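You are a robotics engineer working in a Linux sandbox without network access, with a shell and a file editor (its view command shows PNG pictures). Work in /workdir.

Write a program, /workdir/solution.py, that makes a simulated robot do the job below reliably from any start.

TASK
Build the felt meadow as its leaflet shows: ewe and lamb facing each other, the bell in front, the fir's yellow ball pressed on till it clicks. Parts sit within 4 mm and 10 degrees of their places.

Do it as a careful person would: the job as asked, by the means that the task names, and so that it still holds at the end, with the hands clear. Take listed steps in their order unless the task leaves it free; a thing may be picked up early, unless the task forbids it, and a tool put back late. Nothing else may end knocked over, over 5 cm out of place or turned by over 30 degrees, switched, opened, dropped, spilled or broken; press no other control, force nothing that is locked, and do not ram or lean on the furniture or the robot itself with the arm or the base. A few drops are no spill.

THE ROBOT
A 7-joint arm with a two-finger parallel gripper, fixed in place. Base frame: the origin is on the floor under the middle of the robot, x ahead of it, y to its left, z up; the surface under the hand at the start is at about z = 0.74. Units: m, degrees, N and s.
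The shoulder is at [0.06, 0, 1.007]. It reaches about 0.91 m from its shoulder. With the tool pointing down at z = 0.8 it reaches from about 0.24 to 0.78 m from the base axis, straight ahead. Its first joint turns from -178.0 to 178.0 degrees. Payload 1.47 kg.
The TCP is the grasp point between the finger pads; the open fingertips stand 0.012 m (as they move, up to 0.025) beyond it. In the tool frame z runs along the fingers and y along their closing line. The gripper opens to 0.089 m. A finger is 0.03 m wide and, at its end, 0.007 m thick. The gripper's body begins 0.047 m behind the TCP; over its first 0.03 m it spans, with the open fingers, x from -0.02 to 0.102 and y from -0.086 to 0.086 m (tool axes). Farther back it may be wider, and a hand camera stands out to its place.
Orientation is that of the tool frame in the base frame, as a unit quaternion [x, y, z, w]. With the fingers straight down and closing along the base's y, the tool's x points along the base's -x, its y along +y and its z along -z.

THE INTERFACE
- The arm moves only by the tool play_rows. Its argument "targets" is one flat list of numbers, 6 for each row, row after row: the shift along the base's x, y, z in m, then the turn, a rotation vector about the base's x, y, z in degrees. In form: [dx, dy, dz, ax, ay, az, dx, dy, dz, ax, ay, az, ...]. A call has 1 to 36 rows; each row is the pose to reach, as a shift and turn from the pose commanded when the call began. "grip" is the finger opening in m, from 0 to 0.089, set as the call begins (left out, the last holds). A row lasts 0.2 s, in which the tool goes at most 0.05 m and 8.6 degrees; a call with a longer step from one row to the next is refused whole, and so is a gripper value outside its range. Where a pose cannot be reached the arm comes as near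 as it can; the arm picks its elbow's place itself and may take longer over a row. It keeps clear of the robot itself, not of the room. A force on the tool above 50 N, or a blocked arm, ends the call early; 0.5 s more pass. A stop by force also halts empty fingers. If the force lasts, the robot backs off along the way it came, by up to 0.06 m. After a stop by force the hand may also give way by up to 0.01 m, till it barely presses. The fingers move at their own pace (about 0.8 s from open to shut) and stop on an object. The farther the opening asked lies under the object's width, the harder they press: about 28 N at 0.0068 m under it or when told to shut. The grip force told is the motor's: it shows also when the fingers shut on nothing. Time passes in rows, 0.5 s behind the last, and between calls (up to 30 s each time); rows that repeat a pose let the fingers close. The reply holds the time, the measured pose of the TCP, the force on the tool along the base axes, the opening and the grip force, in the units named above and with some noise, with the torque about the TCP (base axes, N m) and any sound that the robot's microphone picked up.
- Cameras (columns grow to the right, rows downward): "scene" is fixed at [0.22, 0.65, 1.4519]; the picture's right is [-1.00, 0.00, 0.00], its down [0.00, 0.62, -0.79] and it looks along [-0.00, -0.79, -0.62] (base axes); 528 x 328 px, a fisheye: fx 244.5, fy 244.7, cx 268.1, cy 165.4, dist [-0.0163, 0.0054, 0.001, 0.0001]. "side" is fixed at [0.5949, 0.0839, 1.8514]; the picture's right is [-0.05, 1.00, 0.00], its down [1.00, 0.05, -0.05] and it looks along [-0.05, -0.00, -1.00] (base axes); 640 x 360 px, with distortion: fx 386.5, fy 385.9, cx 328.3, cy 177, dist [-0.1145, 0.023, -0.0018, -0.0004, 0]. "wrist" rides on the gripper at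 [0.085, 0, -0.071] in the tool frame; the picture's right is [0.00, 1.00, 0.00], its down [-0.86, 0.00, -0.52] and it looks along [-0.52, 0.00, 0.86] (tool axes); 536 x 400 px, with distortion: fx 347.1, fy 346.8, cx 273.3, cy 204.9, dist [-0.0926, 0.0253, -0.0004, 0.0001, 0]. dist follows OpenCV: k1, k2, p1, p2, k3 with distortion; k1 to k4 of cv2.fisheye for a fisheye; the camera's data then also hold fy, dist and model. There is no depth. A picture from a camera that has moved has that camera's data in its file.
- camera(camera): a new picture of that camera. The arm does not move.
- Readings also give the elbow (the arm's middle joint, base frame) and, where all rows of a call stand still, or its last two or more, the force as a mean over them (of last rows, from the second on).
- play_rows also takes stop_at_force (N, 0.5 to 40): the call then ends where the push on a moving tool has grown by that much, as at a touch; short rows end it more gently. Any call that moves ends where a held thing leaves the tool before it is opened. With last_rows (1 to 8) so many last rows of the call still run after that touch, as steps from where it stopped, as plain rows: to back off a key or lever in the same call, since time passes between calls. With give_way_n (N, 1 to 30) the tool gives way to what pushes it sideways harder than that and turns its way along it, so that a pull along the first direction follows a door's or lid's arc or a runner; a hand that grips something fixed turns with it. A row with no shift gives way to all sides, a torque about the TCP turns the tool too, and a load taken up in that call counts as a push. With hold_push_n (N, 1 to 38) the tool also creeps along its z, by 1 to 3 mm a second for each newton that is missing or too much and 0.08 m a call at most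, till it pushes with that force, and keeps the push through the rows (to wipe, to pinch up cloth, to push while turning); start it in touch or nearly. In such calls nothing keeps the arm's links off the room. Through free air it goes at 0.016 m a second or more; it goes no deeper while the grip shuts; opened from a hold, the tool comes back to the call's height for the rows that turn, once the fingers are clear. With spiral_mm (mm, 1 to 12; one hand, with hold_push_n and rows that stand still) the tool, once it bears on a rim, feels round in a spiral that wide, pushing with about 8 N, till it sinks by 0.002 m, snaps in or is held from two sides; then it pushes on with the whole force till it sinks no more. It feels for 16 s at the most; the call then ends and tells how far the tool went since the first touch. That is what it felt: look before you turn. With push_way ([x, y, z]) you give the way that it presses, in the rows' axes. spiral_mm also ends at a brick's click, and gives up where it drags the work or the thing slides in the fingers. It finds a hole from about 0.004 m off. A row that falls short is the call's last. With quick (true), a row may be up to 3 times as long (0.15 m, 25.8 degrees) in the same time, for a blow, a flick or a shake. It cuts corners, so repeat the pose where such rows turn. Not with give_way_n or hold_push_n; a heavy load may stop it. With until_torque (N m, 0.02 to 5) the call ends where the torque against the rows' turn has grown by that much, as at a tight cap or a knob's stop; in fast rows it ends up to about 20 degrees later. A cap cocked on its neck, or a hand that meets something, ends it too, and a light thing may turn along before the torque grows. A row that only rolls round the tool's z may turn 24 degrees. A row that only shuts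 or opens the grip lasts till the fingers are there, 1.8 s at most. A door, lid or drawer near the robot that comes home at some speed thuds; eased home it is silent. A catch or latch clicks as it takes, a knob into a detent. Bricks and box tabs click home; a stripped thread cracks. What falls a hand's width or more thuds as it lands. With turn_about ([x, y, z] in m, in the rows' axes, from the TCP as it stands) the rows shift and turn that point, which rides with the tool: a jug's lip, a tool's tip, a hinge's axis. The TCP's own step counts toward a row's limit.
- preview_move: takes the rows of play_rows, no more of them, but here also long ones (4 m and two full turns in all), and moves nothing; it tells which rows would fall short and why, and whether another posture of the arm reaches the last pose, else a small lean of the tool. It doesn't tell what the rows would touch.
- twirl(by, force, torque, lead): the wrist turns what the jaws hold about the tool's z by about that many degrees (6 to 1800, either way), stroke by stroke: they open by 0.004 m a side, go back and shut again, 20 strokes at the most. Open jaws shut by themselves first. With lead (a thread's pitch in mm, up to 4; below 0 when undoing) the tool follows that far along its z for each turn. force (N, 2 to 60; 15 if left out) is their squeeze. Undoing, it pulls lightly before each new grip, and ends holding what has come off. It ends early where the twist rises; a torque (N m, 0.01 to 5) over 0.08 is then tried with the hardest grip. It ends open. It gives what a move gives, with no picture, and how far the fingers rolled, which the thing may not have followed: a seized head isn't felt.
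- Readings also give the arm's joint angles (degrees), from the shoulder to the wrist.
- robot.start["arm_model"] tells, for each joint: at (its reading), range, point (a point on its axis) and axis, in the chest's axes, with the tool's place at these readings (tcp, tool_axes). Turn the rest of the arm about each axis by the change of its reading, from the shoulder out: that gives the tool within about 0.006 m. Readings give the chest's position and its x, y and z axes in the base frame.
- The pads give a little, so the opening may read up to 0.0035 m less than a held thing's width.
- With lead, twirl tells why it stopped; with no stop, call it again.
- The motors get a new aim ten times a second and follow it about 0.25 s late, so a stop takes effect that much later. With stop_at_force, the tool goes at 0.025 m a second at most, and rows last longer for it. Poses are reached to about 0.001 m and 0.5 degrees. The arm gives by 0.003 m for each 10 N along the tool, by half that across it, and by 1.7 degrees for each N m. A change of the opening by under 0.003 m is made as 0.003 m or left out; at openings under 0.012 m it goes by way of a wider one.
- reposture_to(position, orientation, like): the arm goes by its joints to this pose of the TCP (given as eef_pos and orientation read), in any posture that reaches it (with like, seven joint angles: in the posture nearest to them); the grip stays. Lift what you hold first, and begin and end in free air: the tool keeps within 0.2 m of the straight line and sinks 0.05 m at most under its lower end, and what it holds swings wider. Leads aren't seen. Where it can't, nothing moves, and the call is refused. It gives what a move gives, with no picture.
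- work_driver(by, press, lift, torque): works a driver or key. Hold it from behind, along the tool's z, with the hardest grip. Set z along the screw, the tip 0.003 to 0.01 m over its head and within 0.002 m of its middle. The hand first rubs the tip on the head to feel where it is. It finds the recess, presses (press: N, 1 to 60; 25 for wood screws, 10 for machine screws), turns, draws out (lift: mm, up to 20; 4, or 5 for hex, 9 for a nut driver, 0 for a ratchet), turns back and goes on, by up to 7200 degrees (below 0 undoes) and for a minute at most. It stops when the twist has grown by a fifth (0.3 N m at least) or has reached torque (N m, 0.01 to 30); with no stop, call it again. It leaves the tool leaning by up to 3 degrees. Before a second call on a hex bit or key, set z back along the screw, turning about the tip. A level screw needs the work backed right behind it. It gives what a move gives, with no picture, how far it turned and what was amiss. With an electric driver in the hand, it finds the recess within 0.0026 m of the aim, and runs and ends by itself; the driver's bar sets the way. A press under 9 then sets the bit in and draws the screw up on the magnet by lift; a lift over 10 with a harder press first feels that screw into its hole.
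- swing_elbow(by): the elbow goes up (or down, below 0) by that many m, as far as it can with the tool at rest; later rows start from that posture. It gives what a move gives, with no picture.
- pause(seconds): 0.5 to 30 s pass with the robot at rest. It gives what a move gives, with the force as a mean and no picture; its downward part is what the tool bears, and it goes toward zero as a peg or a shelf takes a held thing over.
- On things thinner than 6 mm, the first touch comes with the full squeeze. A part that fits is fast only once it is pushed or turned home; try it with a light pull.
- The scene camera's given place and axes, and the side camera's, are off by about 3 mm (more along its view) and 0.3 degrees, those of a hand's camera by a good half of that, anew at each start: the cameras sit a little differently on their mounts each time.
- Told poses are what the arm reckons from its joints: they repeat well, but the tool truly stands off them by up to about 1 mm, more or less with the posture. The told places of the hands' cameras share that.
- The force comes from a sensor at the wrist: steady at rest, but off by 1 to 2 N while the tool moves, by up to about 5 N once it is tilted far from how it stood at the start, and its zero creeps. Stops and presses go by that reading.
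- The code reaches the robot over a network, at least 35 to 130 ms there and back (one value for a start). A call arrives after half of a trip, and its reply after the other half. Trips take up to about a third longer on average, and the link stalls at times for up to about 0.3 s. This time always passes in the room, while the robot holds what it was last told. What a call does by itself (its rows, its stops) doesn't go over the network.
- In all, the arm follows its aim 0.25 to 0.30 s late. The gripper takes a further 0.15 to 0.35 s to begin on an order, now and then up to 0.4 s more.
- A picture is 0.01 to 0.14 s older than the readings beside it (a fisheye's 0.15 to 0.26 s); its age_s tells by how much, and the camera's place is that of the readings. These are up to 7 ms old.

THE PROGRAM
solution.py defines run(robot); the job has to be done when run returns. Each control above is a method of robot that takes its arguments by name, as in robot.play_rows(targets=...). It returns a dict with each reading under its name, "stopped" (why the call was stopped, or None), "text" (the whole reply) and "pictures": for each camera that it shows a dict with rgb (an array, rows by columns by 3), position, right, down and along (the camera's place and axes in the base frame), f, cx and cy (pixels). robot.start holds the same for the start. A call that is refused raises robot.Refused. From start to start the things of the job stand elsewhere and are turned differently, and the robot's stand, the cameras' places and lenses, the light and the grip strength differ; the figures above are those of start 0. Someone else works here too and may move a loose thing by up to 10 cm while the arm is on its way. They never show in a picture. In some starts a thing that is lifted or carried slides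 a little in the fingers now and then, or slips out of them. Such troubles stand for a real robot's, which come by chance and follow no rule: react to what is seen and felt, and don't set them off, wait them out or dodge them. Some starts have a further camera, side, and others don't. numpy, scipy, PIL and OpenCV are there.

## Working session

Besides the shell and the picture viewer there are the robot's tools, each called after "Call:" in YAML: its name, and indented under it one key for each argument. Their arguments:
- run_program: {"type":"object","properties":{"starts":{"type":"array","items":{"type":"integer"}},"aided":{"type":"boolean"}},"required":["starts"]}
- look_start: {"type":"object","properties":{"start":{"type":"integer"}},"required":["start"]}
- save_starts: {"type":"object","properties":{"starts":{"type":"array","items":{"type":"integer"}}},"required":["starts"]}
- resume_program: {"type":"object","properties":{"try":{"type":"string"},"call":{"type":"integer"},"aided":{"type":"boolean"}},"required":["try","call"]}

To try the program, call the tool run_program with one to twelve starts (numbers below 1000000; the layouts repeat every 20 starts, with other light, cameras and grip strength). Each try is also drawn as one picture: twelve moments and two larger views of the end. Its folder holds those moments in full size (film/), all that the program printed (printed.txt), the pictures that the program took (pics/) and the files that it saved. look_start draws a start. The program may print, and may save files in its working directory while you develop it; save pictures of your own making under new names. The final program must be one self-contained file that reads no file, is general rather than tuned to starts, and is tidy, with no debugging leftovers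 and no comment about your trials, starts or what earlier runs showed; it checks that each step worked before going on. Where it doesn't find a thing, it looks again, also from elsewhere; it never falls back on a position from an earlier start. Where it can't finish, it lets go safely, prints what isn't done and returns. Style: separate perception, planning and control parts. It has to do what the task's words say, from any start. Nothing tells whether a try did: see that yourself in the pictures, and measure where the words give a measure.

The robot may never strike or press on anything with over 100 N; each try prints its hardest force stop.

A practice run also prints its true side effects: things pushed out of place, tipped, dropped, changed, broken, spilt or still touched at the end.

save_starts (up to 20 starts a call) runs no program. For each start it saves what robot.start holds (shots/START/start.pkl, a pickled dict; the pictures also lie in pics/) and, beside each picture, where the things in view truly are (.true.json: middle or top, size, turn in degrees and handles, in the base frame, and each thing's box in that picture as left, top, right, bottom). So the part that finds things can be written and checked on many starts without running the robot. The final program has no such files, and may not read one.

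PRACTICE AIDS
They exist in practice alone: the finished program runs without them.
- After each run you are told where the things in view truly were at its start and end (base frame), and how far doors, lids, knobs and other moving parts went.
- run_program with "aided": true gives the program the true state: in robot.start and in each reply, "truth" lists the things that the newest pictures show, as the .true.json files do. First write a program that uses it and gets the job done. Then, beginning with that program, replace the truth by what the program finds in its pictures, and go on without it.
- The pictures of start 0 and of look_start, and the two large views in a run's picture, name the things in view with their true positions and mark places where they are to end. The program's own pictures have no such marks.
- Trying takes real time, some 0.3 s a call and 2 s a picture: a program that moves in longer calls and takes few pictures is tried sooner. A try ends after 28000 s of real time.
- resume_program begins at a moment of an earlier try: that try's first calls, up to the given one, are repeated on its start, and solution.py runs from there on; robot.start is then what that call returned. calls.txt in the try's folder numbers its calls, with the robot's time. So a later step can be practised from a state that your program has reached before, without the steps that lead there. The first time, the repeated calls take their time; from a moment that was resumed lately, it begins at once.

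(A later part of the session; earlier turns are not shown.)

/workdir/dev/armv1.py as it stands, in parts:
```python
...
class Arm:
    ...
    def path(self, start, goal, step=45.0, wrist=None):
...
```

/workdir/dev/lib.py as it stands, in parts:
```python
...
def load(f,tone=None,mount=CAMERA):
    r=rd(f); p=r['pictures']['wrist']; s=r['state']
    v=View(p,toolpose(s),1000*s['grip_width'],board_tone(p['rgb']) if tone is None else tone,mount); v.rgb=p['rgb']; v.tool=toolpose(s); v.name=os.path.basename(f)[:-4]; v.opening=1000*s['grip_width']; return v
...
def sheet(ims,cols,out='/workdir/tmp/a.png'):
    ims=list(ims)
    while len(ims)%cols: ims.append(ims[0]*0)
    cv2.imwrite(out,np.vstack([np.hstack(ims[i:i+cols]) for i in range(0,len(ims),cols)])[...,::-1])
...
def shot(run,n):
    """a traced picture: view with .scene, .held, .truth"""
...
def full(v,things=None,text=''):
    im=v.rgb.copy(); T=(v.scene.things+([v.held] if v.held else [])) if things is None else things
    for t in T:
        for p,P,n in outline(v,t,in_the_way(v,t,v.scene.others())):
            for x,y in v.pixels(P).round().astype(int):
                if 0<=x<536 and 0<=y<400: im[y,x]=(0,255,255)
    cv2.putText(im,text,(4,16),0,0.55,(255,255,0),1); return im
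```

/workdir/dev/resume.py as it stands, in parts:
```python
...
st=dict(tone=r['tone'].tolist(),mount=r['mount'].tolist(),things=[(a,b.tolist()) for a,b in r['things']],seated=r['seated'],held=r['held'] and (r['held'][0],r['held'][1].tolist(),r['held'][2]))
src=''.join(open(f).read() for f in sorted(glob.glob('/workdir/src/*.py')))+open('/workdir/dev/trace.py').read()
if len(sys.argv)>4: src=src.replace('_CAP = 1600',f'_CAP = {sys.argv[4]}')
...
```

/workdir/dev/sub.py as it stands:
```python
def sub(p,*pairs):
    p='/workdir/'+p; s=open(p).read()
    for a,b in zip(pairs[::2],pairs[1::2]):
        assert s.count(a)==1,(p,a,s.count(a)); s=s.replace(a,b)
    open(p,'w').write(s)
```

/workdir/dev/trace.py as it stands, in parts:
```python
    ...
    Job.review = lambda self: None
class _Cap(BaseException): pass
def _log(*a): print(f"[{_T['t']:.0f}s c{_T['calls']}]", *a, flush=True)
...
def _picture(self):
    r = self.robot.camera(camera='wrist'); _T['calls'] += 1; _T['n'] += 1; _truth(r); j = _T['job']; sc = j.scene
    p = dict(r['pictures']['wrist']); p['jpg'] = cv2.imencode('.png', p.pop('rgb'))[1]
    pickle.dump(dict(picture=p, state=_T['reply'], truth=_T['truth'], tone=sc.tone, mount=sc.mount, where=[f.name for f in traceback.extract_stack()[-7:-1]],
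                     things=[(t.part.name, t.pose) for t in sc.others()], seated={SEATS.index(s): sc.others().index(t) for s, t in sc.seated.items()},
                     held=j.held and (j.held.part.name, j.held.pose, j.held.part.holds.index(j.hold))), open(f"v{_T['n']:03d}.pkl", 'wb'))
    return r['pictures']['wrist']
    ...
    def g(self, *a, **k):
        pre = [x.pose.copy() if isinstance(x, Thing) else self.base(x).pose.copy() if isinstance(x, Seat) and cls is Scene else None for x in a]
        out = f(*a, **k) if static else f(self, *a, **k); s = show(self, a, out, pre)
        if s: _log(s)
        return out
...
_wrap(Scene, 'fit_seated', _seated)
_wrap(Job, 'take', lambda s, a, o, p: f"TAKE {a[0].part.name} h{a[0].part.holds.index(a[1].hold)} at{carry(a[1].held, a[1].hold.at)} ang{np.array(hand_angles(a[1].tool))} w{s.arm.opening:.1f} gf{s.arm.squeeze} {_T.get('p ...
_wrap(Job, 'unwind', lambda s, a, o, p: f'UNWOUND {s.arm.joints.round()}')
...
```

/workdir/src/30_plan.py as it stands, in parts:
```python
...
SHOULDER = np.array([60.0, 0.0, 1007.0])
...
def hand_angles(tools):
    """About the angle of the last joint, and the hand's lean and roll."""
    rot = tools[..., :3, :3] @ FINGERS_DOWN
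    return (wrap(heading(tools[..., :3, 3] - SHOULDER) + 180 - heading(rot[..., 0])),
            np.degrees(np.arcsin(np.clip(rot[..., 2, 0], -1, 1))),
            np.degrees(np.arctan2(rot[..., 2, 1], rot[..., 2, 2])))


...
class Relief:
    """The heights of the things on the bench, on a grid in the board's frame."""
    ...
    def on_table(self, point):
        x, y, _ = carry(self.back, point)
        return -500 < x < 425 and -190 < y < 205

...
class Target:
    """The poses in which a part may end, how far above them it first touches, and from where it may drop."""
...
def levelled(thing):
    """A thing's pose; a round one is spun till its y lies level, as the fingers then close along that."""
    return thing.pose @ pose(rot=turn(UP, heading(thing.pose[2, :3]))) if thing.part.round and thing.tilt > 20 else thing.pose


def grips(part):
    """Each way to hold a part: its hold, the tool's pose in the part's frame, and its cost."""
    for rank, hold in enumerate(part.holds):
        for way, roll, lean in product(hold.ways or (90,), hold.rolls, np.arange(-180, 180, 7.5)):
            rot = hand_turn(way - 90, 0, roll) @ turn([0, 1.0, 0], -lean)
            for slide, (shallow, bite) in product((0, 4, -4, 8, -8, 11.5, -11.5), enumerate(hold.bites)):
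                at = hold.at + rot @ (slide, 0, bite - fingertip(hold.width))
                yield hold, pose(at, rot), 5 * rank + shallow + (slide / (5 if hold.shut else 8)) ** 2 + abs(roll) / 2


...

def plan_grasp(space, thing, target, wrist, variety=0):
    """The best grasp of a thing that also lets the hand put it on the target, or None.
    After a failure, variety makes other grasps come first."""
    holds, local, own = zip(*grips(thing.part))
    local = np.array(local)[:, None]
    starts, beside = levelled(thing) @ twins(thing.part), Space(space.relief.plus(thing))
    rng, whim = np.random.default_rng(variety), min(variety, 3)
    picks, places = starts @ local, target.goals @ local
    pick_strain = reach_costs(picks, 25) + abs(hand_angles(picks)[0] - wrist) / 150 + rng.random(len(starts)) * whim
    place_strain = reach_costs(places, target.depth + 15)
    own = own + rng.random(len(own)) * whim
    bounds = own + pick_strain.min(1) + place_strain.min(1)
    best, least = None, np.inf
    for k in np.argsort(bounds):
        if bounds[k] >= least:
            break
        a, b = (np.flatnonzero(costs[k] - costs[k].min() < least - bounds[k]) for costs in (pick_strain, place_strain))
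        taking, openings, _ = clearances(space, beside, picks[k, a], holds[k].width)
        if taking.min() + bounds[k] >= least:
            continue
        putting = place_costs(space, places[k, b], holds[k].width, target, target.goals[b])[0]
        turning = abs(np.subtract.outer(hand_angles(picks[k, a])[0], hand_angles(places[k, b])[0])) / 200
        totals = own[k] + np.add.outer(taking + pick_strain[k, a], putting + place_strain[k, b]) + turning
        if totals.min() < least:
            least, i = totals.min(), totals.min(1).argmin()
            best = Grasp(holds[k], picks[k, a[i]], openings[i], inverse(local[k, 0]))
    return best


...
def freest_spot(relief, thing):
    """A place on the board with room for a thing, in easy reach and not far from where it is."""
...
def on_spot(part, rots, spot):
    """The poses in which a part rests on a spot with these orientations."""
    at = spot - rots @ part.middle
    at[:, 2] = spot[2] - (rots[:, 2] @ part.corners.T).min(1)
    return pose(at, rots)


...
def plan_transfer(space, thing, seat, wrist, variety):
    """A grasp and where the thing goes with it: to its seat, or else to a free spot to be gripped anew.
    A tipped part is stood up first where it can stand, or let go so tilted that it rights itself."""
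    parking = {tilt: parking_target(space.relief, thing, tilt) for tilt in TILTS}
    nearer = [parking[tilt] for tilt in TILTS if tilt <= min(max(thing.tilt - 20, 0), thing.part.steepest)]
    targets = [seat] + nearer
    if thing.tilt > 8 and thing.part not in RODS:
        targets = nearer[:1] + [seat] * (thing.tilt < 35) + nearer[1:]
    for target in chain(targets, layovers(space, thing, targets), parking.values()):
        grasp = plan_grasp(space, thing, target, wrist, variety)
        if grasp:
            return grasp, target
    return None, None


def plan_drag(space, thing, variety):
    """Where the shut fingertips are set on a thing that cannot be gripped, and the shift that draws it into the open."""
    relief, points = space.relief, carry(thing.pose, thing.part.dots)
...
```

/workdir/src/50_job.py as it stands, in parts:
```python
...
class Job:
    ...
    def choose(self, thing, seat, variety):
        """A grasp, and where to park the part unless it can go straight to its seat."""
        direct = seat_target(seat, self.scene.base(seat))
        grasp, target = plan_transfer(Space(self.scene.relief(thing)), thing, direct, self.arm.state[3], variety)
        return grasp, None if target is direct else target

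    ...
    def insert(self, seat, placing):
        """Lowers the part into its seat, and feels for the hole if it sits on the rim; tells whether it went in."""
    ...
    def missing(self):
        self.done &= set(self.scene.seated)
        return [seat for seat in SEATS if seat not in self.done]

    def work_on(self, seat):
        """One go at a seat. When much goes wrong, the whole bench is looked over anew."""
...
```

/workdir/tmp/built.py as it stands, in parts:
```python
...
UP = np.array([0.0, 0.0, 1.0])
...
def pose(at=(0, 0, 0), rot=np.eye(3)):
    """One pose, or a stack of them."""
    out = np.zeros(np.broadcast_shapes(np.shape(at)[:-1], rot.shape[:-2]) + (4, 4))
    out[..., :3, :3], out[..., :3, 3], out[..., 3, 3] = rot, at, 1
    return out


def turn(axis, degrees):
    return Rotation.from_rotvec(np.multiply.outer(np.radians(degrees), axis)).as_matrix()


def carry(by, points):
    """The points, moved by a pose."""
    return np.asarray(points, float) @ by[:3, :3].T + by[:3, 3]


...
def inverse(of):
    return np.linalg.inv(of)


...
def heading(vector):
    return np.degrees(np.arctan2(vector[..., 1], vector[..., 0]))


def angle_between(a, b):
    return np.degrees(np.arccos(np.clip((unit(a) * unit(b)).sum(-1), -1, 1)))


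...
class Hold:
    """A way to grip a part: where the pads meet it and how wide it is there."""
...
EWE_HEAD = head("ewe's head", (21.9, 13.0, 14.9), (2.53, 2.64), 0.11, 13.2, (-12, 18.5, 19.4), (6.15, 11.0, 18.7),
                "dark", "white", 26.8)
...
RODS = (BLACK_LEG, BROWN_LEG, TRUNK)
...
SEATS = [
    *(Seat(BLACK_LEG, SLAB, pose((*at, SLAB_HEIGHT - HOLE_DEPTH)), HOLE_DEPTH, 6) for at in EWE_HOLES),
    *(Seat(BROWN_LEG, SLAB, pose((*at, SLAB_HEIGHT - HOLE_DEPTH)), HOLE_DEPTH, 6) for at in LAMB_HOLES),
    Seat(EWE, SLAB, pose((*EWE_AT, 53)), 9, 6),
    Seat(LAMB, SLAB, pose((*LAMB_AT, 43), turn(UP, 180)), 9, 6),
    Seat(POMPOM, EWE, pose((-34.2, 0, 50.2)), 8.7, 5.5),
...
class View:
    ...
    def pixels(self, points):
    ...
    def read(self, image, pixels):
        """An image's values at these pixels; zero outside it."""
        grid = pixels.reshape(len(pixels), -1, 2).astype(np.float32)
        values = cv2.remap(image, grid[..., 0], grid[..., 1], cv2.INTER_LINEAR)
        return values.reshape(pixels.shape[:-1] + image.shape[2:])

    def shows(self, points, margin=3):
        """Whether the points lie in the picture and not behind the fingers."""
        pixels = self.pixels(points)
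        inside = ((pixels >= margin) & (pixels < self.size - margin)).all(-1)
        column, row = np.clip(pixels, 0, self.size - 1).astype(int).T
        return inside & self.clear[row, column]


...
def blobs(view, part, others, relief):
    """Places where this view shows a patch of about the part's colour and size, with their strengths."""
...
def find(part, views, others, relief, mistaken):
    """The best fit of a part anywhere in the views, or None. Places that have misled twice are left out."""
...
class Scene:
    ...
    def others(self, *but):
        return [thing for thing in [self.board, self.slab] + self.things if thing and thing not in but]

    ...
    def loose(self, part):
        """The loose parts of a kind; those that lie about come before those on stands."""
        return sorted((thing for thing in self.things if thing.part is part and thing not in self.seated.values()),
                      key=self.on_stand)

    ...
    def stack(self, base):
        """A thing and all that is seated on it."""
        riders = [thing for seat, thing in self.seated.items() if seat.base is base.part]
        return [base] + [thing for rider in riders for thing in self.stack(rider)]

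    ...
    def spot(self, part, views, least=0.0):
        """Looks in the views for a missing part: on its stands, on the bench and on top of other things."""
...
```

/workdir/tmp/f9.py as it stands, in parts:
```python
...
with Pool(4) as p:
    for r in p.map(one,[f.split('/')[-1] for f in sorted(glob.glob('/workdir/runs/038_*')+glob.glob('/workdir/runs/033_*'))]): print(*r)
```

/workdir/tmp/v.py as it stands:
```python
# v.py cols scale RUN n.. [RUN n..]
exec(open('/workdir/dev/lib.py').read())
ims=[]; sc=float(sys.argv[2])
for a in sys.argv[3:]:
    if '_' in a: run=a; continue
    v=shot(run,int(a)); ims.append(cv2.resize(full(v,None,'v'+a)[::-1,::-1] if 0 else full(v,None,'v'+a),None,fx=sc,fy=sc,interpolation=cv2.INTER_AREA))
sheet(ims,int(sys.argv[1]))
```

```bash
cd /workdir && sed -n 330,562p src/20_vision.py; cat dev/lib.py
```

```text
                rows = -levers(points, slopes, view.at) @ np.kron(np.eye(2), view.pose[:3, :3])
                normal += rows.T @ (rows * weights[:, None])
                pull += rows.T @ (offsets * weights)
        step = np.linalg.solve(normal, pull)
        mount, moved = mount @ nudged(np.eye(4), step, np.zeros(3)), moved + step
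    for view in views:
        view.remount(mount)
    return mount


def trust(view, others):
    """How much a pixel's colour tells: nothing on the fingers and on known things, and little beside the
    board, where bench and floor have colours like the parts'."""
    shapes = [carry(other.pose, piece.corners) for other in others if other.part not in (BOARD, SLAB)
              for piece in other.part.pieces if piece.faces is None]
    board = next(other for other in others if other.part is BOARD)
    tiles = [carry(board.pose, box((x, x + 90), (y, y + 85), (9,))) for x in range(-360, 360, 90) for y in range(-170, 170, 85)]
    on_board = view.shadow([tile for tile in tiles if np.abs(view.flat(tile)[0]).max() < 3], 0)
    return np.where(on_board, 1, 0.3).astype(np.float32) * (view.clear & ~view.shadow(shapes, 1))


def blobs(view, part, others, relief):
    """Places where this view shows a patch of about the part's colour and size, with their strengths."""
    girth = np.sqrt(part.areas.sum() / 4) * view.focal[0] / max(view.at[2] - MAT_TOP, 100)
    chance = view.chance(part.palette[np.bincount(part.shades, part.areas).argmax()]) * trust(view, others)
    response = cv2.GaussianBlur(chance, (0, 0), girth / 3.5) - cv2.GaussianBlur(chance, (0, 0), girth / 1.2)
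    rows, columns = np.nonzero((response > 0.08) & (response == ndimage.maximum_filter(response, int(girth) | 1)))
    if not len(rows):
        return []
    pixels = np.c_[columns, rows]
    rise = min(part.middle[2], part.radius / 2)
    points = view.on_level(pixels, MAT_TOP + rise)
    points = view.at + (points - view.at) * ((view.at[2] - relief.height(points) - rise)
                                             / (view.at[2] - points[:, 2]))[:, None]
    return [(point, strength) for point, strength in zip(points, response[rows, columns]) if relief.on_table(point)]


def stances(part, count):
    """Orientations for a part that may lie any way, with so many ways to tip; the upright ones come first."""
    index = np.arange(count)
    tips, sides = np.degrees(np.arccos(1 - 2 * index / (count - 1))), index * 137.5
    axes = np.c_[np.cos(np.radians(sides)), np.sin(np.radians(sides)), np.zeros(count)]
    tipped = Rotation.from_rotvec(axes * tips[:, None], degrees=True).as_matrix()
    return (tipped[:, None] @ turn(UP, np.arange(0, 360, 360 if part.round else 18))).reshape(-1, 3, 3)


class Search:
    """Scores many poses of a part at once by the colours on which its surface would fall."""

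    def __init__(self, part, views, others, relief):
        self.part, self.views, self.relief = part, views, relief
        self.votes = []
        for view in views:
            votes, weight = np.array([2 * view.chance(colours) - 1 for colours in part.palette]), trust(view, others)
            self.votes.append(np.pad(votes * np.where(votes > 0, weight, weight > 0), [(0, 0), (1, 1), (1, 1)]))

    def score(self, rots, middles):
        """The scores, and the middles raised or lowered so that the part rests on what is under it."""
        points = np.float32(self.part.dots - self.part.middle) @ np.float32(rots).transpose(0, 2, 1)
        middles = middles.copy()
        middles[:, 2] = (self.relief.height(points + np.float32(middles)[:, None]) - points[..., 2]).max(1)
        points += middles[:, None]
        total = 0
        for view, votes in zip(self.views, self.votes):
            facing = np.maximum(np.einsum("hd,hdk->hk", unit(view.at - middles), rots) @ self.part.normals.T, 0)
            column, row = np.moveaxis(np.clip(view.pixels(points) + 1.5, 0, view.size + 1).astype(int), -1, 0)
            total = total + (facing * votes[self.part.shades, row, column]) @ self.part.areas
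        return total, middles

    def climb(self, rot, middle, steepest):
        """The best pose near a given one that is tipped by no more than so much."""
        rng, best = np.random.default_rng(0), (-np.inf, rot, middle)
        for width in (1.0, 1.0, 0.7, 0.5, 0.35, 0.25, 0.15):
            rots = Rotation.from_rotvec(rng.normal(0, 14 * width, (50, 3)), degrees=True).as_matrix() @ best[1]
            rots[angle_between(rots[:, :, 2], UP) > steepest] = best[1]
            scores, middles = self.score(rots, best[2] + rng.normal(0, (2 + self.part.radius / 8) * width, (50, 3)))
            best = max(best, (scores.max(), rots[scores.argmax()], middles[scores.argmax()]), key=lambda b: b[0])
        return best

    def poses(self, near, count):
        """The best poses near a point: about upright, either way round, and a few that are turned otherwise."""
        part = self.part
        rots = stances(part, 90 if part.round else 40)
        scores, middles = self.score(rots, np.tile(near, (len(rots), 1)))
        likeness = lambda a, b: a[:, 2] @ b[:, 2] if part.round else (np.trace(a.T @ b) - 1) / 2
        _, rot, middle = self.climb(rots[scores[:1 if part.round else 20].argmax()], near, 25)
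        upright = [self.climb(turn(UP, yaw) @ rot, middle, 25) for yaw in ((0,) if part.round else (0, 180))]
        starts = []
        for index in np.argsort(-scores):
            if len(starts) < 2 * count and all(likeness(rots[index], rots[other]) < 0.8 for other in starts):
                starts.append(index)
        tipped = sorted((self.climb(rots[index], middles[index], 180) for index in starts), key=lambda b: -b[0])
        return [Thing(part, pose(middle - rot @ part.middle, rot)) for _, rot, middle in upright + tipped[:count]]


def turned_over(thing):
    return Thing(thing.part, thing.pose @ pose((0, 0, thing.part.height), turn([1.0, 0, 0], 180)))


def right_way_up(thing):
    return turned_over(thing) if thing.part.reversible and thing.tilt > 90 else thing


def stood_up(thing):
    """The thing turned upright about its middle, the shortest way."""
    axis = unit(np.cross(thing.pose[:3, 2], UP) + (1e-6, 0, 0))
    return Thing(thing.part, nudged(thing.pose, np.r_[0, 0, 0, axis * thing.tilt], thing.middle))


def hovering(thing, relief):
    """How far a thing is above what lies under it."""
    points = carry(thing.pose, thing.part.dots)
    return (points[:, 2] - relief.height(points)).min()


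def resting(thing, views, others, relief):
    """The fit of a thing as resting on what is under it; one that is all but upright stands upright."""
    tips = 0.05 if thing.tilt < 6 else 2
    thing = stood_up(thing) if thing.tilt < 6 else thing
    ray = thing.middle - views[-1].at
    thing = Thing(thing.part, shifted(thing.pose, ray * -hovering(thing, relief) / ray[2]))
    return refine(thing, views, others, (5, 5, 0.1, tips, tips, 0.01 if thing.part.round and tips < 1 else 5))


def settled(thing, rating, views, others, relief):
    """Pictures tell distance poorly, so a fit that rests on something is preferred to a slightly better one."""
    if abs(hovering(thing, relief)) < 8:
        rested = resting(thing, views, others, relief)
        rested_rating = match(rested, views, others)
        if rested_rating.score > 0.9 * rating.score:
            return rested, rested_rating
    return thing, rating


def rivals(thing):
    """Poses in which a part has much the same outline."""
    turns = [(180, 0, 0)] if thing.part.round else [(0, 0, 180), (180, 0, 0), (0, 180, 0), (90, 0, 0), (-90, 0, 0)]
    return [Thing(thing.part, thing.pose @ nudged(np.eye(4), np.r_[0, 0, 0, by], thing.part.middle)) for by in turns]


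def neighbours(thing):
    """Poses a little way off on every side."""
    steps = np.vstack([sign * np.diag([4, 4, 0, 13, 13, 0])[[0, 1, 3, 4]] for sign in (-1, 1)])
    return [Thing(thing.part, nudged(thing.pose, step, thing.middle)) for step in steps]


def dimples(view, ball):
    """How much darker each pixel of a ball is than smooth shading would make it."""
    hold, out = ball.part.holds[0], np.zeros(view.clear.shape, np.float32)
    centre = carry(ball.pose, hold.at)
    spots = (np.indices(view.size).T - view.pixels(centre)) / view.focal * np.linalg.norm(centre - view.at)
    inside = view.clear & (np.linalg.norm(spots, axis=2) < 0.44 * hold.width)
    if inside.sum() > 30:
        (x, y), light, weights = spots[inside].T, view.tones[inside, 0], np.ones(inside.sum())
        terms = np.c_[weights, x, y, x * x, x * y, y * y]
        for _ in range(4):
            out[inside] = terms @ np.linalg.lstsq(terms * weights[:, None], light * weights, rcond=None)[0] - light
            weights = 1 / np.hypot(1, out[inside] / 0.08)
    return out


def shows_hole(view, ball, poses, others):
    """Whether the view would show the ball's hole in each of these poses."""
    facing = poses[:, :3, 2] @ unit(ball.middle - view.at) > 0.15
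    return facing & unhidden(view, poses[:, :3, 3], in_the_way(view, ball, others))


def rolled(ball, views, others, darkest):
    """The ball turned so that its hole lies on a spot that is at least so dark; None if the views show none."""
    centre, bore = np.array(ball.part.holds[0].at), ball.part.pieces[1].radius
    turns = ball.pose @ pose(centre, stances(ball.part, 1200))
    poses = np.vstack([turns @ pose(UP * off - centre) for off in (-0.8, 0, 0.8)])
    rings = lathe([(0.4 * bore, 0)], steps=8) @ poses[:, :3, :3].transpose(0, 2, 1) + poses[:, None, :3, 3]
    darkness = sum(shows_hole(view, ball, poses, others) * view.read(dimples(view, ball), view.pixels(rings)).mean(1)
                   for view in views)
    return Thing(ball.part, poses[darkness.argmax()]) if darkness.max() > darkest else None


def locate_ball(part, views, near, others, relief, earlier):
    """A ball stands upright unless its hole shows, or it was seen to lie tipped and nothing tells otherwise.
    One that has rolled off its flat side lies higher, and then a faint spot will do for the hole."""
    start = Search(part, views, others, relief).poses(near, 1)[0]
    ball = refine(stood_up(start), views, others, (5, 5, 2.5, 0.01, 0.01, 0.01), (6, 4, 3, 2.5, 2))
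    stands = any(-2 < ball.pose[2, 3] - level < 0.8 for level in (TABLE_TOP, MAT_TOP, MAT_TOP + SLAB_HEIGHT))
    tipped = rolled(ball, views, others, 1.0 if stands else 0.6 if part is BALL else 0.24)
    for known in earlier if tipped is None else ():
        same = known.tilt > 45 and np.linalg.norm(known.middle - ball.middle) < 8
        if same and not (stands and any(shows_hole(view, known, known.pose[None], others)[0] for view in views)):
            tipped = Thing(part, shifted(known.pose, ball.middle - known.middle))
    if tipped:
        ball = refine(tipped, views, others, (2, 2, 2, 5, 5, 5), (3, 2.5, 2))
    return settled(ball, match(ball, views, others), views, others, relief)


def locate(part, views, near, others, relief, count=4, earlier=()):
    """The pose near a point that fits the views best, and its match; upright, unless they say otherwise."""
    if part in BALLS:
        return locate_ball(part, views, near, others, relief, earlier)

    def fit(start):
        thing = right_way_up(refine(start, views, others, (5, 5, 2.5, 12, 12, 12), (12, 9, 6, 4, 3, 2)))
        return thing, match(thing, views, others)

    def merit(pair):
        return pair[1].score * (1.04 if pair[0].tilt < 10 else 1)

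    fits = [fit(start) for start in Search(part, views, others, relief).poses(near, count) + list(earlier)]
    for alike, steepest in ((neighbours, 35), (rivals, 180), (neighbours, 180))[:count - 1]:
        if max(map(merit, fits)) < 0.7:
            fits += map(fit, alike(max(fits, key=lambda pair: merit(pair) * (pair[0].tilt < steepest))[0]))
    thing, rating = max(fits, key=merit)
    return settled(thing, rating, views, others, relief)


def find(part, views, others, relief, mistaken):
    """The best fit of a part anywhere in the views, or None. Places that have misled twice are left out."""
    spots = sorted((spot for view in views for spot in blobs(view, part, others, relief)), key=lambda spot: -spot[1])
    tried, best = [], None
    for point, _ in spots:
        if sum(np.linalg.norm((point - other)[:2]) < 15 for other in mistaken) > 1:
            continue
        if len(tried) < (6 if best else 16) and all(np.linalg.norm((point - other)[:2]) > 0.6 * part.radius for other in tried):
            tried.append(point)
            showing = sorted((view for view in views if view.shows(point[None])[0]),
                             key=lambda view: np.linalg.norm(view.at - point))
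            found = locate(part, showing[:2], point, others, relief, 3) if showing else None
            if found and found[1].good and (best is None or found[1].score > best[1].score):
                best = found
            if best and best[1].score > 0.7:
                break
    return best


import pickle,glob,os,time,sys
_src=''.join(open(f).read() for f in sorted(glob.glob('/workdir/src/*.py')))
open('/workdir/tmp/built.py','w').write(_src); sys.path.insert(0,'/workdir/tmp')
exec(compile(_src,'/workdir/tmp/built.py','exec'))
np.set_printoptions(precision=2,suppress=True,linewidth=170)
def rd(f): return pickle.load(open(f,'rb'))
def toolpose(s): return pose(1000*np.array(s['eef_pos']),Rotation.from_quat(s['orientation']).as_matrix())
def load(f,tone=None,mount=CAMERA):
    r=rd(f); p=r['pictures']['wrist']; s=r['state']
    v=View(p,toolpose(s),1000*s['grip_width'],board_tone(p['rgb']) if tone is None else tone,mount); v.rgb=p['rgb']; v.tool=toolpose(s); v.name=os.path.basename(f)[:-4]; v.opening=1000*s['grip_width']; return v
PAL=dict(mat=(120,80,170),grass=(110,200,60),fir=(0,100,70),wood=(230,170,70),beige=(0,220,220),brown=(130,60,20),white=(255,255,255),dark=(60,60,60),red=(255,0,0),yellow=(255,255,0),cloth=(170,130,0),shade=(0,0,120))
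def labels(v):
    im=sum(v._chances[n][...,None]/255*np.array(c) for n,c in PAL.items()); im[~v.clear]=im[~v.clear]*0.5+[100,0,60]; return im.astype(np.uint8)
def crop(v,things,others=(),size=240,text='',centre=None,span=None,img=None):
    t=things[0]; uv=v.pixels(carry(t.pose,t.part.corners)); m=(uv.max(0)+uv.min(0))/2 if centre is None else centre; sc=size/(span or (uv.max(0)-uv.min(0)).max()*1.15+14)
    im=cv2.warpAffine(v.rgb if img is None else img,np.array([[-sc,0,size/2+m[0]*sc],[0,-sc,size/2+m[1]*sc]]),(size,size),flags=cv2.INTER_CUBIC)
    for t in things:
        for p,P,n in outline(v,t,in_the_way(v,t,others)):
            for q in v.pixels(P): 
                x,y=np.round(size/2-(q-m)*sc).astype(int)
                if 0<=x<size and 0<=y<size: im[y:y+2,x:x+2]=(0,255,255)
    for k,l in enumerate(text.split('\n')): cv2.putText(im,l,(2,12+13*k),0,0.42,(255,255,0),1)
    return im
def sheet(ims,cols,out='/workdir/tmp/a.png'):
    ims=list(ims)
    while len(ims)%cols: ims.append(ims[0]*0)
    cv2.imwrite(out,np.vstack([np.hstack(ims[i:i+cols]) for i in range(0,len(ims),cols)])[...,::-1])
NAMES={'meadow slab':SLAB,'black leg':BLACK_LEG,'brown leg':BROWN_LEG,'ewe body':EWE,'lamb body':LAMB,'ewe head':EWE_HEAD,'lamb head':LAMB_HEAD,'bell collar':COLLAR,'tail pompom':POMPOM,'felt top ball':BALL,'largest fir tier':TIERS[0],'large fir tier':TIERS[1],'small fir tier':TIERS[2],'smallest fir tier':TIERS[3],'fir trunk':TRUNK}
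SETS=(0,2,3,4,6,8,11,12,13,16,19)
def truth(i):
    T=rd(f'/workdir/data/{i}/things.pkl'); out={}
    for n,t in T.items():
        if n in NAMES:
            p=NAMES[n]; R=turn(UP,t['yaw']); c=(p.corners.min(0)+p.corners.max(0))/2; out[p]=Thing(p,pose(np.array(t['centre'])*1000-R@c,R)); out[p].true=t
    t=T['fir trunk']; RB=turn(UP,t['yaw']); o=np.array(t['centre'])*1000-RB@[230,-40,0]; o[2]=740; out[BOARD]=Thing(BOARD,pose(o,RB))
    return out
PARTS={p.name:p for p in [BOARD,*NAMES.values()]}
_M={}
def mount_of(run):
    if run not in _M:
        _M[run]=CAMERA; _M[run]=calibrate([shot(run,n) for n in range(1,5)])
    return _M[run]
def shot(run,n):
    """a traced picture: view with .scene, .held, .truth"""
    r=rd(f'/workdir/runs/{run}/v{n:03d}.pkl'); p=r['picture']; p['rgb']=cv2.imdecode(p['jpg'],1); s=r['state']
    if run<'021': r['mount']=mount_of(run)
    v=View(p,toolpose(s),1000*s['grip_width'],r['tone'] if r['tone'] is not None else board_tone(p['rgb']),r['mount']); v.rgb=p['rgb']; v.tool=toolpose(s); v.r=r
    sc=v.scene=Scene(); T=[Thing(PARTS[n],q) for n,q in r['things']]; sc.tone,sc.mount=r['tone'],r['mount']
    if T:
        sc.things=[t for t in T if t.part not in (BOARD,SLAB)]; sc.lay_out(*[t for t in T if t.part in (BOARD,SLAB)]); sc.seated={SEATS[i]:T[k] for i,k in r['seated'].items()}
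    v.held=r['held'] and Thing(PARTS[r['held'][0]],v.tool@r['held'][1]); v.hold=r['held'] and v.held.part.holds[r['held'][2]]
    v.truth=[t for t in r['truth'] if t['name'] in NAMES]
    return v
def full(v,things=None,text=''):
    im=v.rgb.copy(); T=(v.scene.things+([v.held] if v.held else [])) if things is None else things
    for t in T:
        for p,P,n in outline(v,t,in_the_way(v,t,v.scene.others())):
            for x,y in v.pixels(P).round().astype(int):
                if 0<=x<536 and 0<=y<400: im[y,x]=(0,255,255)
    cv2.putText(im,text,(4,16),0,0.55,(255,255,0),1); return im
```

```bash
cd /workdir && grep -n "ewe's head" runs/045_start201/log.txt | cut -c1-170 | head -30; ls runs/045_start201 | tail -3
```

```text
162:[986s c557]   v105 update ewe's head True d[ 0.1 -0.9 -0. ] tilt0 m0.98/0.96/0.83 TRUE[-0.3  0.5 -0.1] tilt0 yaw0
163:[991s c560]   v106 update ewe's head True d[-0.1  0.1  0.1] tilt0 m0.98/0.96/0.83 m1.00/0.95/0.86 TRUE[-0.3  0.4 -0.1] tilt0 yaw0
164:[1004s c568] TAKE ewe's head h0 at[11.5  0.  15.8] ang[60.2 -0.  -0. ] w26.7 gf27.7 
165:[1008s c570] DROP ewe's head 13 18 [-38.4  61.  198.5]
167:Trouble with the ewe's head: dropped on purpose
168:[1015s c575]   v107 seated ewe's head NONE d[ 0.1 -0.2  1. ] r[ 0.1 -0.2 -0.6] m0.96/0.01/0.15 TRUE[  -3.1  204.5 -117.9] tilt135 yaw132
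169:[1018s c577]   v108 seated ewe's head NONE d[0.4 0.1 1.2] r[-0.2  0.1 -0.2] m1.00/0.07/0.17 TRUE[  -3.1  204.5 -117.9] tilt135 yaw132
170:[1022s c579]   v109 seated ewe's head NONE d[0.2 0.1 1.1] r[-0.7  0.3 -0.6] m1.00/0.09/0.16 TRUE[  -3.1  204.5 -117.9] tilt135 yaw132
172:[1074s c616]   v127 seated ewe's head NONE d[-0.2  0.2  2.4] r[-0.6 -0.4  1. ] m0.97/0.03/0.22 TRUE[  -3.1  204.5 -117.9] tilt135 yaw132
173:[1077s c618]   v128 seated ewe's head NONE d[ 0.5  0.2 -0.7] r[-0.1  0.4  0.2] m1.00/0.10/0.22 TRUE[  -3.1  204.5 -117.9] tilt135 yaw132
174:[1083s c620]   v129 seated ewe's head NONE d[1.  0.4 0.5] r[-0.4  0.7  0. ] m1.00/0.07/0.20 TRUE[  -3.1  204.5 -117.9] tilt135 yaw132
175:[1083s c620]    raise the ewe's head is not to be seen ['run', 'run', 'build', 'work_on', 'step', 'search']
176:Trouble with the ewe's head: the ewe's head is not to be seen
177:[1123s c653]   v145 seated ewe's head NONE d[-0.3  0.2  2.6] r[-0.5 -0.5  1. ] m0.97/0.03/0.24 TRUE[  -3.1  204.5 -117.9] tilt135 yaw132
178:[1126s c655]   v146 seated ewe's head NONE d[ 0.3  0.4 -0.3] r[-0.1 -0.   1.1] m1.00/0.11/0.23 TRUE[  -3.1  204.5 -117.9] tilt135 yaw132
179:[1133s c657]   v147 seated ewe's head NONE d[0.8 0.5 0.7] r[-0.7  0.5  0.5] m1.00/0.08/0.21 TRUE[  -3.1  204.5 -117.9] tilt135 yaw132
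180:[1133s c657]    raise the ewe's head is not to be seen ['run', 'run', 'build', 'work_on', 'step', 'search']
181:Trouble with the ewe's head: the ewe's head is not to be seen
182:[1173s c690]   v163 seated ewe's head NONE d[-0.2  0.1  2.6] r[-0.7  0.3 -0.8] m0.98/0.02/0.23 TRUE[  -3.1  204.5 -117.9] tilt135 yaw132
183:[1176s c692]   v164 seated ewe's head NONE d[-0.1  0.2 -1.4] r[-0.7  0.2  0.2] m1.00/0.10/0.23 TRUE[  -3.1  204.5 -117.9] tilt135 yaw132
184:[1182s c694]   v165 seated ewe's head NONE d[0.7 0.4 0.5] r[-0.7  0.2  0.1] m1.00/0.08/0.20 TRUE[  -3.1  204.5 -117.9] tilt135 yaw132
185:[1182s c694]    raise the ewe's head is not to be seen ['run', 'run', 'build', 'work_on', 'step', 'search']
186:Trouble with the ewe's head: the ewe's head is not to be seen
193:[1219s c717] REVIEWED ["ewe's head", "lamb's head", 'trunk', 'largest tier', 'large tier', 'small tier', 'smallest tier', 'yellow ball']
194:[1256s c749]   v192 seated ewe's head NONE d[-0.2  0.   2.2] r[-0.6 -0.1 -0.3] m0.97/0.02/0.23 TRUE[  -2.7  204.2 -117.3] tilt135 yaw132
195:[1259s c751]   v193 seated ewe's head NONE d[ 0.4  0.4 -0.8] r[-0.4  0.5  0.9] m1.00/0.11/0.23 TRUE[  -2.7  204.2 -117.3] tilt135 yaw132
196:[1265s c753]   v194 seated ewe's head NONE d[0.9 0.5 0.3] r[-0.4  0.8  0.5] m1.00/0.08/0.19 TRUE[  -2.7  204.2 -117.3] tilt135 yaw132
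197:[1265s c753]    raise the ewe's head is not to be seen ['run', 'run', 'build', 'work_on', 'step', 'search']
198:Trouble with the ewe's head: the ewe's head is not to be seen
199:[1305s c786]   v210 seated ewe's head NONE d[-0.5  0.2  2. ] r[-0.4 -0.4  0. ] m0.97/0.03/0.22 TRUE[  -2.7  204.2 -117.3] tilt135 yaw132
v506.pkl
v507.pkl
v508.pkl
```

```bash
cd /workdir && python tmp/v.py 3 0.62 045_start201 112 113 114 115 116 117 118 119 120
```

```text
(no output)
```

View /workdir/tmp/a.png

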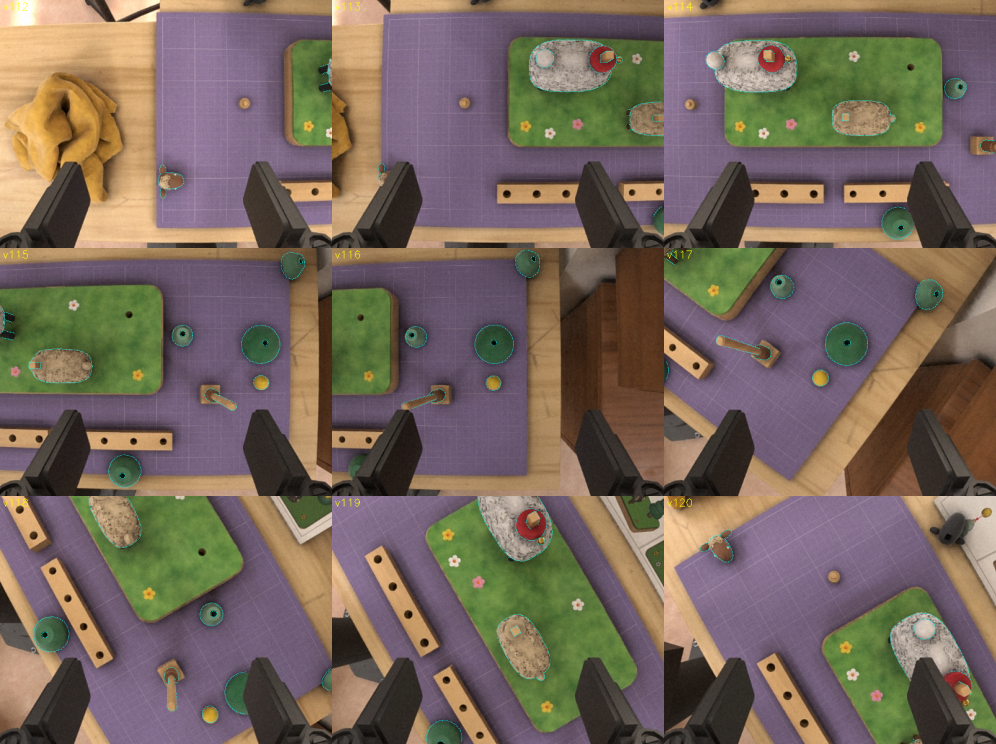

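```bash
cd /workdir && python - <<'EOF'
exec(open('/workdir/dev/lib.py').read())
import json
for s in (0,1,2,3,5,6,8,14):
    T={}
    for f in glob.glob(f'shots/{s}/pics/*.true.json'):
        d=json.load(open(f)); d=d if isinstance(d,list) else d['things']
        for t in d: T[t['name']]=t
    b=T.get('purple project board'); 
    if not b: continue
    B=pose(np.array(b['centre'])*1000,turn(UP,b['yaw']))
    if carry(inverse(B),SHOULDER)[1]>0: B=B@pose(rot=turn(UP,180))
    print(s,[(n[:14],carry(inverse(B),np.array(t['centre'])*1000).round().tolist(),t.get('size'),t.get('tilt')) for n,t in T.items() if 'leaf' in n])
ims=[]
for n in (120,):
    v=shot('045_start201',n); B=v.scene.board.pose; im=v.rgb.copy()
    for y in (194,205,215,225):
        for q in v.pixels(carry(B,np.c_[np.arange(-300,0,6),np.full(50,y),np.zeros(50)])).round().astype(int):
            if 0<=q[0]<536 and 0<=q[1]<400: im[q[1],q[0]]=(255,0,0)
    ims.append(cv2.resize(im[:200,300:],None,fx=3,fy=3))
    print([(carry(inverse(B),p).round(),round(float(s),2)) for p,s in blobs(v,EWE_HEAD,v.scene.others(),v.scene.ground)])
    Relief.on_table=lambda s,p:True
    print([(carry(inverse(B),p).round(),round(float(s),2)) for p,s in blobs(v,EWE_HEAD,v.scene.others(),v.scene.ground)])
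    f=find(EWE_HEAD,[v],v.scene.others(),v.scene.ground,[]); print(f and (carry(inverse(B),f[0].middle),f[0].tilt,f[1]))
sheet(ims,1)
EOF
```

```text
[]
[(array([-199.,  211.,   14.]), 0.18), (array([-217., -209.,   14.]), 0.14)]
(array([-200.81,  206.92,   14.68]), 78.77219436315794, Match(seen=np.float64(0.9321749297850968), fill=np.float64(0.9128260993146069), edge=np.float64(0.5867327565260874)))
```

View /workdir/tmp/a.png

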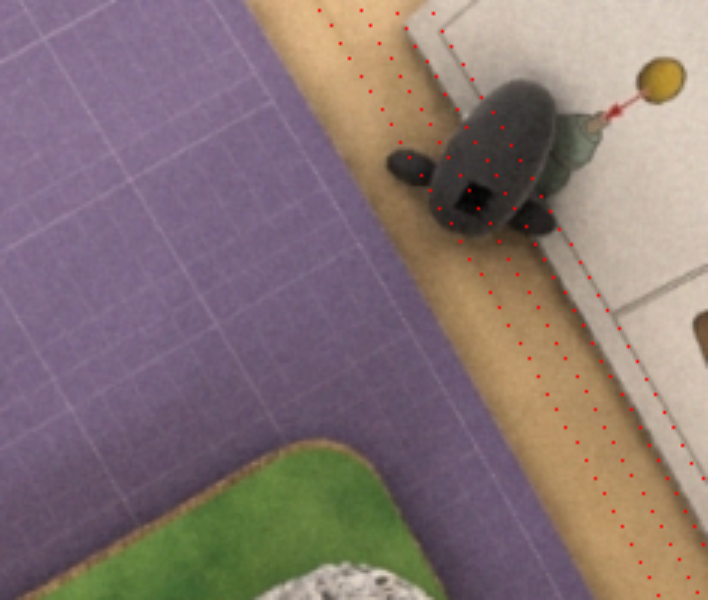

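```bash
cd /workdir && cat > tmp/p.py <<'EOF'
import sys; sys.path.insert(0,'dev')
from sub import sub
sub('src/30_plan.py','-190 < y < 205','-190 < y < 218',
'''def grips(part):
    """Each way to hold a part: its hold, the tool's pose in the part's frame, and its cost."""
    for rank, hold in enumerate(part.holds):
''','''def pinches(thing):
    """Makeshift holds across a thing's middle as it lies, the narrowest first: good only for lifting it into the open."""
    part, holds = thing.part, []
    for line in turn(UP, np.arange(0, 360, 15))[:, 0] @ levelled(thing)[:3, :3]:
        width, slope = np.ptp(part.pieces[0].corners @ line), 90 - angle_between(line, UP)
        holds.append(Hold(part.middle, width, (5, 2), (heading(line),), (slope,), part.holds[0].shut))
    return sorted((hold for hold in holds if hold.width < 70), key=lambda hold: hold.width)


def grips(holds):
    """Each way to grip by these holds: the hold, the tool's pose in the part's frame, and its cost."""
    for rank, hold in enumerate(holds):
''',
'''def plan_grasp(space, thing, target, wrist, variety=0):''','''def plan_grasp(space, thing, target, wrist, variety=0, makeshift=None):''',
'zip(*grips(thing.part))','zip(*grips(makeshift or thing.part.holds))',
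'''            return grasp, target
    return None, None
''','''            return grasp, target
    if thing.part in RODS:
        return None, None
    target = Target(on_spot(thing.part, turn(UP, np.arange(0, 360, 30)) @ levelled(thing)[:3, :3], freest_spot(space.relief, thing)))
    return plan_grasp(space, thing, target, wrist, variety, pinches(thing)), target
''')
sub('dev/trace.py',"j.held.part.holds.index(j.hold))","_hi(j.held.part, j.hold))","a[0].part.holds.index(a[1].hold)","_hi(a[0].part, a[1].hold)","class _Cap(","_hi = lambda part, hold: part.holds.index(hold) if hold in part.holds else -1\nclass _Cap(")
EOF
python tmp/p.py; cat > tmp/t.py <<'EOF'
exec(open('/workdir/dev/lib.py').read())
class A: pass
def test(sc,t,seat):
    j=Job.__new__(Job); j.scene=sc; j.arm=A(); j.arm.state=np.zeros(6); t0=time.process_time(); g,park=j.choose(t,seat,0)
    print(t.part.name,round(t.tilt),g and (g.hold in t.part.holds,round(g.hold.width,1),np.array(hand_angles(g.tool)),carry(g.held,g.hold.at),g.opening),round(time.process_time()-t0,1),flush=True)
for run,n,idx in (('045_start207',96,12),('045_start208',91,10)):
    sc=shot(run,n).scene; test(sc,sc.loose(SEATS[idx].part)[0],SEATS[idx])
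V=[shot('045_start201',n) for n in range(117,127)]; sc=V[0].scene; sc.spot(EWE_HEAD,V); t=sc.loose(EWE_HEAD)[0]; print(carry(inverse(sc.board.pose),t.middle)); test(sc,t,SEATS[12])
EOF
python tmp/t.py
```

```text
ewe's head 90 (False, np.float64(36.5), array([-17.99, -14.48,  -0.  ]), array([-11.5 ,   0.  ,  19.16]), np.float64(52.52237259853297)) 26.5
tail pompom 124 (False, np.float64(17.4), array([78.46,  2.38,  0.16]), array([-0.  ,  0.  , 19.96]), np.float64(33.398852554916246)) 10.9
[-201.04  203.75   19.26]
ewe's head 134 None 30.3
```

```bash
cd /workdir && cat > tmp/t.py <<'EOF'
exec(open('/workdir/dev/lib.py').read())
ims=[]
for run in sorted(glob.glob('runs/038_*'))[:12]:
    run=run[5:]; best=None
    for n in range(4,14):
        v=shot(run,n)
        if v.scene.board is None: continue
        B=v.scene.board.pose; P=carry(B,np.c_[np.arange(-260,261,20),np.full(27,215),np.zeros(27)]); k=v.shows(P,15).sum()
        if best is None or k>best[0]: best=(k,v,n)
    k,v,n=best; B=v.scene.board.pose
    X,Y=np.meshgrid(np.arange(-300,300,1.2),np.arange(260,160,-1.2)); px=v.pixels(carry(B,np.stack([X,Y,0*X],-1))).astype(np.float32)
    im=cv2.remap(v.rgb,px[...,0],px[...,1],cv2.INTER_LINEAR)
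    for y in (194,212): im[int((260-y)/1.2),::4]=(255,0,0)
    cv2.putText(im,run[-3:],(2,12),0,0.45,(255,255,0),1); ims.append(im)
sheet(ims,2)
EOF
python tmp/t.py
```

```text
(no output)
```

View /workdir/tmp/a.png

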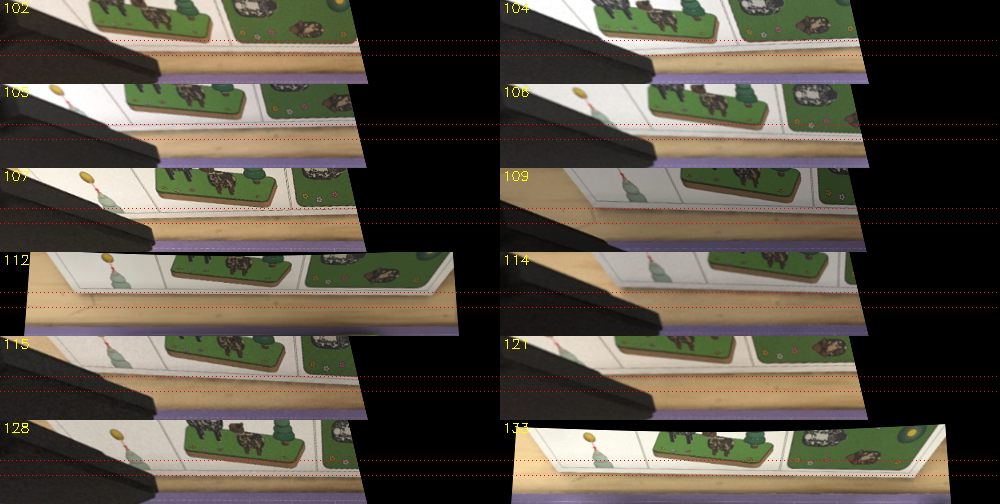

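```bash
cd /workdir && cat > tmp/e3.py <<'EOF'
scene.last_seen.clear()
while job.missing()[0] is SEATS[12]: job.work_on(SEATS[12])
EOF
python dev/resume.py 045_start201 109 tmp/e3.py 1700; grep -n "^5[89][0-9] \|^60[0-9] " runs/045_start201/calls.txt | awk '$2>1015 && $2<1026'
```

```text
picture call 579
580:580 1015.2 s camera
581:581 1018.1 s play_rows
582:582 1018.1 s camera
583:583 1022.2 s play_rows
584:584 1022.2 s camera
```

Call:
resume_program:
  try: "045_start201"
  call: 584
  aided: true

```text
start 201: the program ran to its end; ended at 1721 s after 96 calls; force stops 0; side effects: none; picture: runs/050_start201/film.png
truly, at the start (base frame, m): meadow slab middle [0.566, 0.241, 0.761], turned -45.0 degrees; black leg middle [0.346, 0.248, 0.779], turned -45.0 degrees; black leg middle [0.377, 0.217, 0.779], turned -45.0 degrees; black leg middle [0.408, 0.186, 0.779], turned -45.0 degrees; black leg middle [0.439, 0.155, 0.779], turned -45.0 degrees; ewe body middle [0.448, 0.471, 0.785], turned 22.0 degrees; ewe head middle [0.351, 0.511, 0.763], turned -179.0 degrees; bell collar middle [0.4, 0.386, 0.76], turned -35.0 degrees; tail pompom middle [0.324, 0.277, 0.757], turned 149.0 degrees; brown leg middle [0.48, 0.114, 0.774], turned -45.0 degrees; brown leg middle [0.511, 0.083, 0.774], turned -45.0 degrees; brown leg middle [0.542, 0.052, 0.774], turned -45.0 degrees; brown leg middle [0.573, 0.021, 0.774], turned -45.0 degrees; lamb body middle [0.665, -0.127, 0.775], turned -68.0 degrees; lamb head middle [0.235, 0.386, 0.761], turned -44.0 degrees; fir trunk middle [0.672, 0.021, 0.816], turned -45.0 degrees
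truly, at the end (base frame, m): meadow slab middle [0.566, 0.241, 0.761], turned -45.0 degrees; black leg middle [0.51, 0.344, 0.785], turned -32.0 degrees; black leg middle [0.542, 0.312, 0.785], turned -32.0 degrees; ewe body middle [0.516, 0.318, 0.838], turned -45.0 degrees; ewe head middle [0.629, 0.413, 0.761], turned 57.0 degrees; bell collar middle [0.496, 0.322, 0.856], turned -31.0 degrees; brown leg middle [0.582, 0.182, 0.78], turned -45.0 degrees; lamb body middle [0.564, 0.186, 0.818], turned 135.0 degrees; lamb head middle [0.235, 0.386, 0.761], turned -44.0 degrees; fir trunk middle [0.672, 0.021, 0.816], turned -45.0 degrees; largest fir tier middle [0.781, 0.018, 0.759], turned -45.0 degrees; large fir tier middle [0.494, 0.028, 0.759], turned -52.0 degrees; small fir tier middle [0.909, 0.068, 0.758], turned 35.0 degrees; smallest fir tier middle [0.705, 0.113, 0.759], turned 46.0 degrees; felt top ball middle [0.74, -0.022, 0.758], turned 91.0 degrees; leaflet middle [0.726, 0.463, 0.873], turned -44.0 degrees
truly, parts that move: red buttons drawer slides from 0 (shut) to 129 (open) mm: 0 at the start, 0 to 0 on the way, 0 at the end; red thread drawer slides from 0 (shut) to 129 (open) mm: 0 at the start, 0 to 0 on the way, 0 at the end; red beads drawer slides from 0 (shut) to 129 (open) mm: 0 at the start, 0 to 0 on the way, 0 at the end; red bobbins drawer slides from 0 (shut) to 129 (open) mm: 0 at the start, 0 to 0 on the way, 0 at the end
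Trouble with the ewe's head: there was no way to grip the ewe's head
Trouble with the ewe's head: there was no way to grip the ewe's head
Trouble with the ewe's head: there was no way to grip the ewe's head
Stopped: CAP
[1721s c96] END cpu 495
```

```bash
cd /workdir && grep -v "seated ewe\|^Trouble" runs/050*/log.txt | cut -c1-190 | head -50
```

```text
[1086s c32]   v16 update ewe's head True d[ 0.7 -2.   1. ] tilt126 m0.93/0.89/0.73 TRUE[-1.4 -1.   0.8] tilt126 yaw-1
[1113s c34]   v17 update ewe's head True d[-0.3 -0.3 -0. ] tilt125 m0.93/0.90/0.71 m0.92/0.97/0.67 TRUE[-1.1 -0.7  0.8] tilt126 yaw0
[1148s c37]   v18 update ewe's head True d[-0.2 -0.1 -0. ] tilt124 m0.92/0.96/0.66 m0.94/0.98/0.62 TRUE[-0.9 -0.5  0.8] tilt126 yaw0
[1180s c39]   v19 update ewe's head True d[-0. -0. -0.] tilt124 m0.94/0.98/0.63 m0.90/0.97/0.71 TRUE[-0.9 -0.5  0.8] tilt126 yaw0
[1219s c45] DRAGGED
[1219s c45]    raise there was no way to grip the ewe's head ['<module>', 'run', '<module>', 'work_on', 'step']
[1248s c49]   v20 update ewe's head True d[14.  -7.8 -0.1] tilt126 m0.95/0.93/0.73 TRUE[-0.3 -1.1  0.8] tilt125 yaw2
[1276s c51]   v21 update ewe's head True d[ 0.1 -0.3  0.1] tilt126 m0.95/0.93/0.71 m0.92/0.97/0.68 TRUE[-0.4 -0.8  0.8] tilt125 yaw1
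[1312s c54]   v22 update ewe's head True d[ 0.2 -0.  -0. ] tilt126 m0.93/0.97/0.68 m0.91/0.96/0.71 TRUE[-0.5 -0.8  0.8] tilt125 yaw1
[1348s c57]   v23 update ewe's head True d[-0.1  0.  -0. ] tilt125 m0.91/0.96/0.69 m0.92/0.97/0.67 TRUE[-0.4 -0.8  0.9] tilt125 yaw1
[1395s c64] DRAGGED
[1395s c64]    raise there was no way to grip the ewe's head ['<module>', 'run', '<module>', 'work_on', 'step']
[1424s c68]   v24 update ewe's head True d[14.1 -7.5 -0.1] tilt128 m0.95/0.92/0.72 TRUE[-1.  -0.8  1. ] tilt126 yaw2
[1450s c70]   v25 update ewe's head True d[-0.4 -0.5  0. ] tilt126 m0.95/0.93/0.70 m0.92/0.97/0.67 TRUE[-0.6 -0.3  0.9] tilt126 yaw1
[1486s c73]   v26 update ewe's head True d[ 0.1 -0.1  0. ] tilt125 m0.92/0.97/0.65 m0.91/0.96/0.67 TRUE[-0.6 -0.2  0.9] tilt126 yaw0
[1522s c76]   v27 update ewe's head True d[ 0.  -0.1  0. ] tilt125 m0.91/0.96/0.68 m0.92/0.98/0.70 TRUE[-0.7 -0.2  0.9] tilt126 yaw0
[1568s c83] DRAGGED
[1568s c83]    raise there was no way to grip the ewe's head ['<module>', 'run', '<module>', 'work_on', 'step']
[1595s c87]   v28 update ewe's head True d[12.6 -5.7 -0.2] tilt129 m0.97/0.92/0.72 TRUE[-0.7 -0.9  1.1] tilt126 yaw4
[1618s c89]   v29 update ewe's head True d[-0.2 -0.7  0.3] tilt126 m0.97/0.92/0.66 m0.94/0.97/0.65 TRUE[-0.4 -0.2  0.8] tilt126 yaw1
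[1654s c92]   v30 update ewe's head True d[ 0.3  0.2 -0.1] tilt127 m0.94/0.97/0.65 m0.92/0.95/0.64 TRUE[-0.7 -0.4  0.9] tilt126 yaw-0
[1691s c95]   v31 update ewe's head True d[-0.  -0.   0.1] tilt127 m0.92/0.95/0.64 m0.94/0.97/0.68 TRUE[-0.7 -0.4  0.8] tilt126 yaw1
Stopped: CAP
[1721s c96] END cpu 495
```

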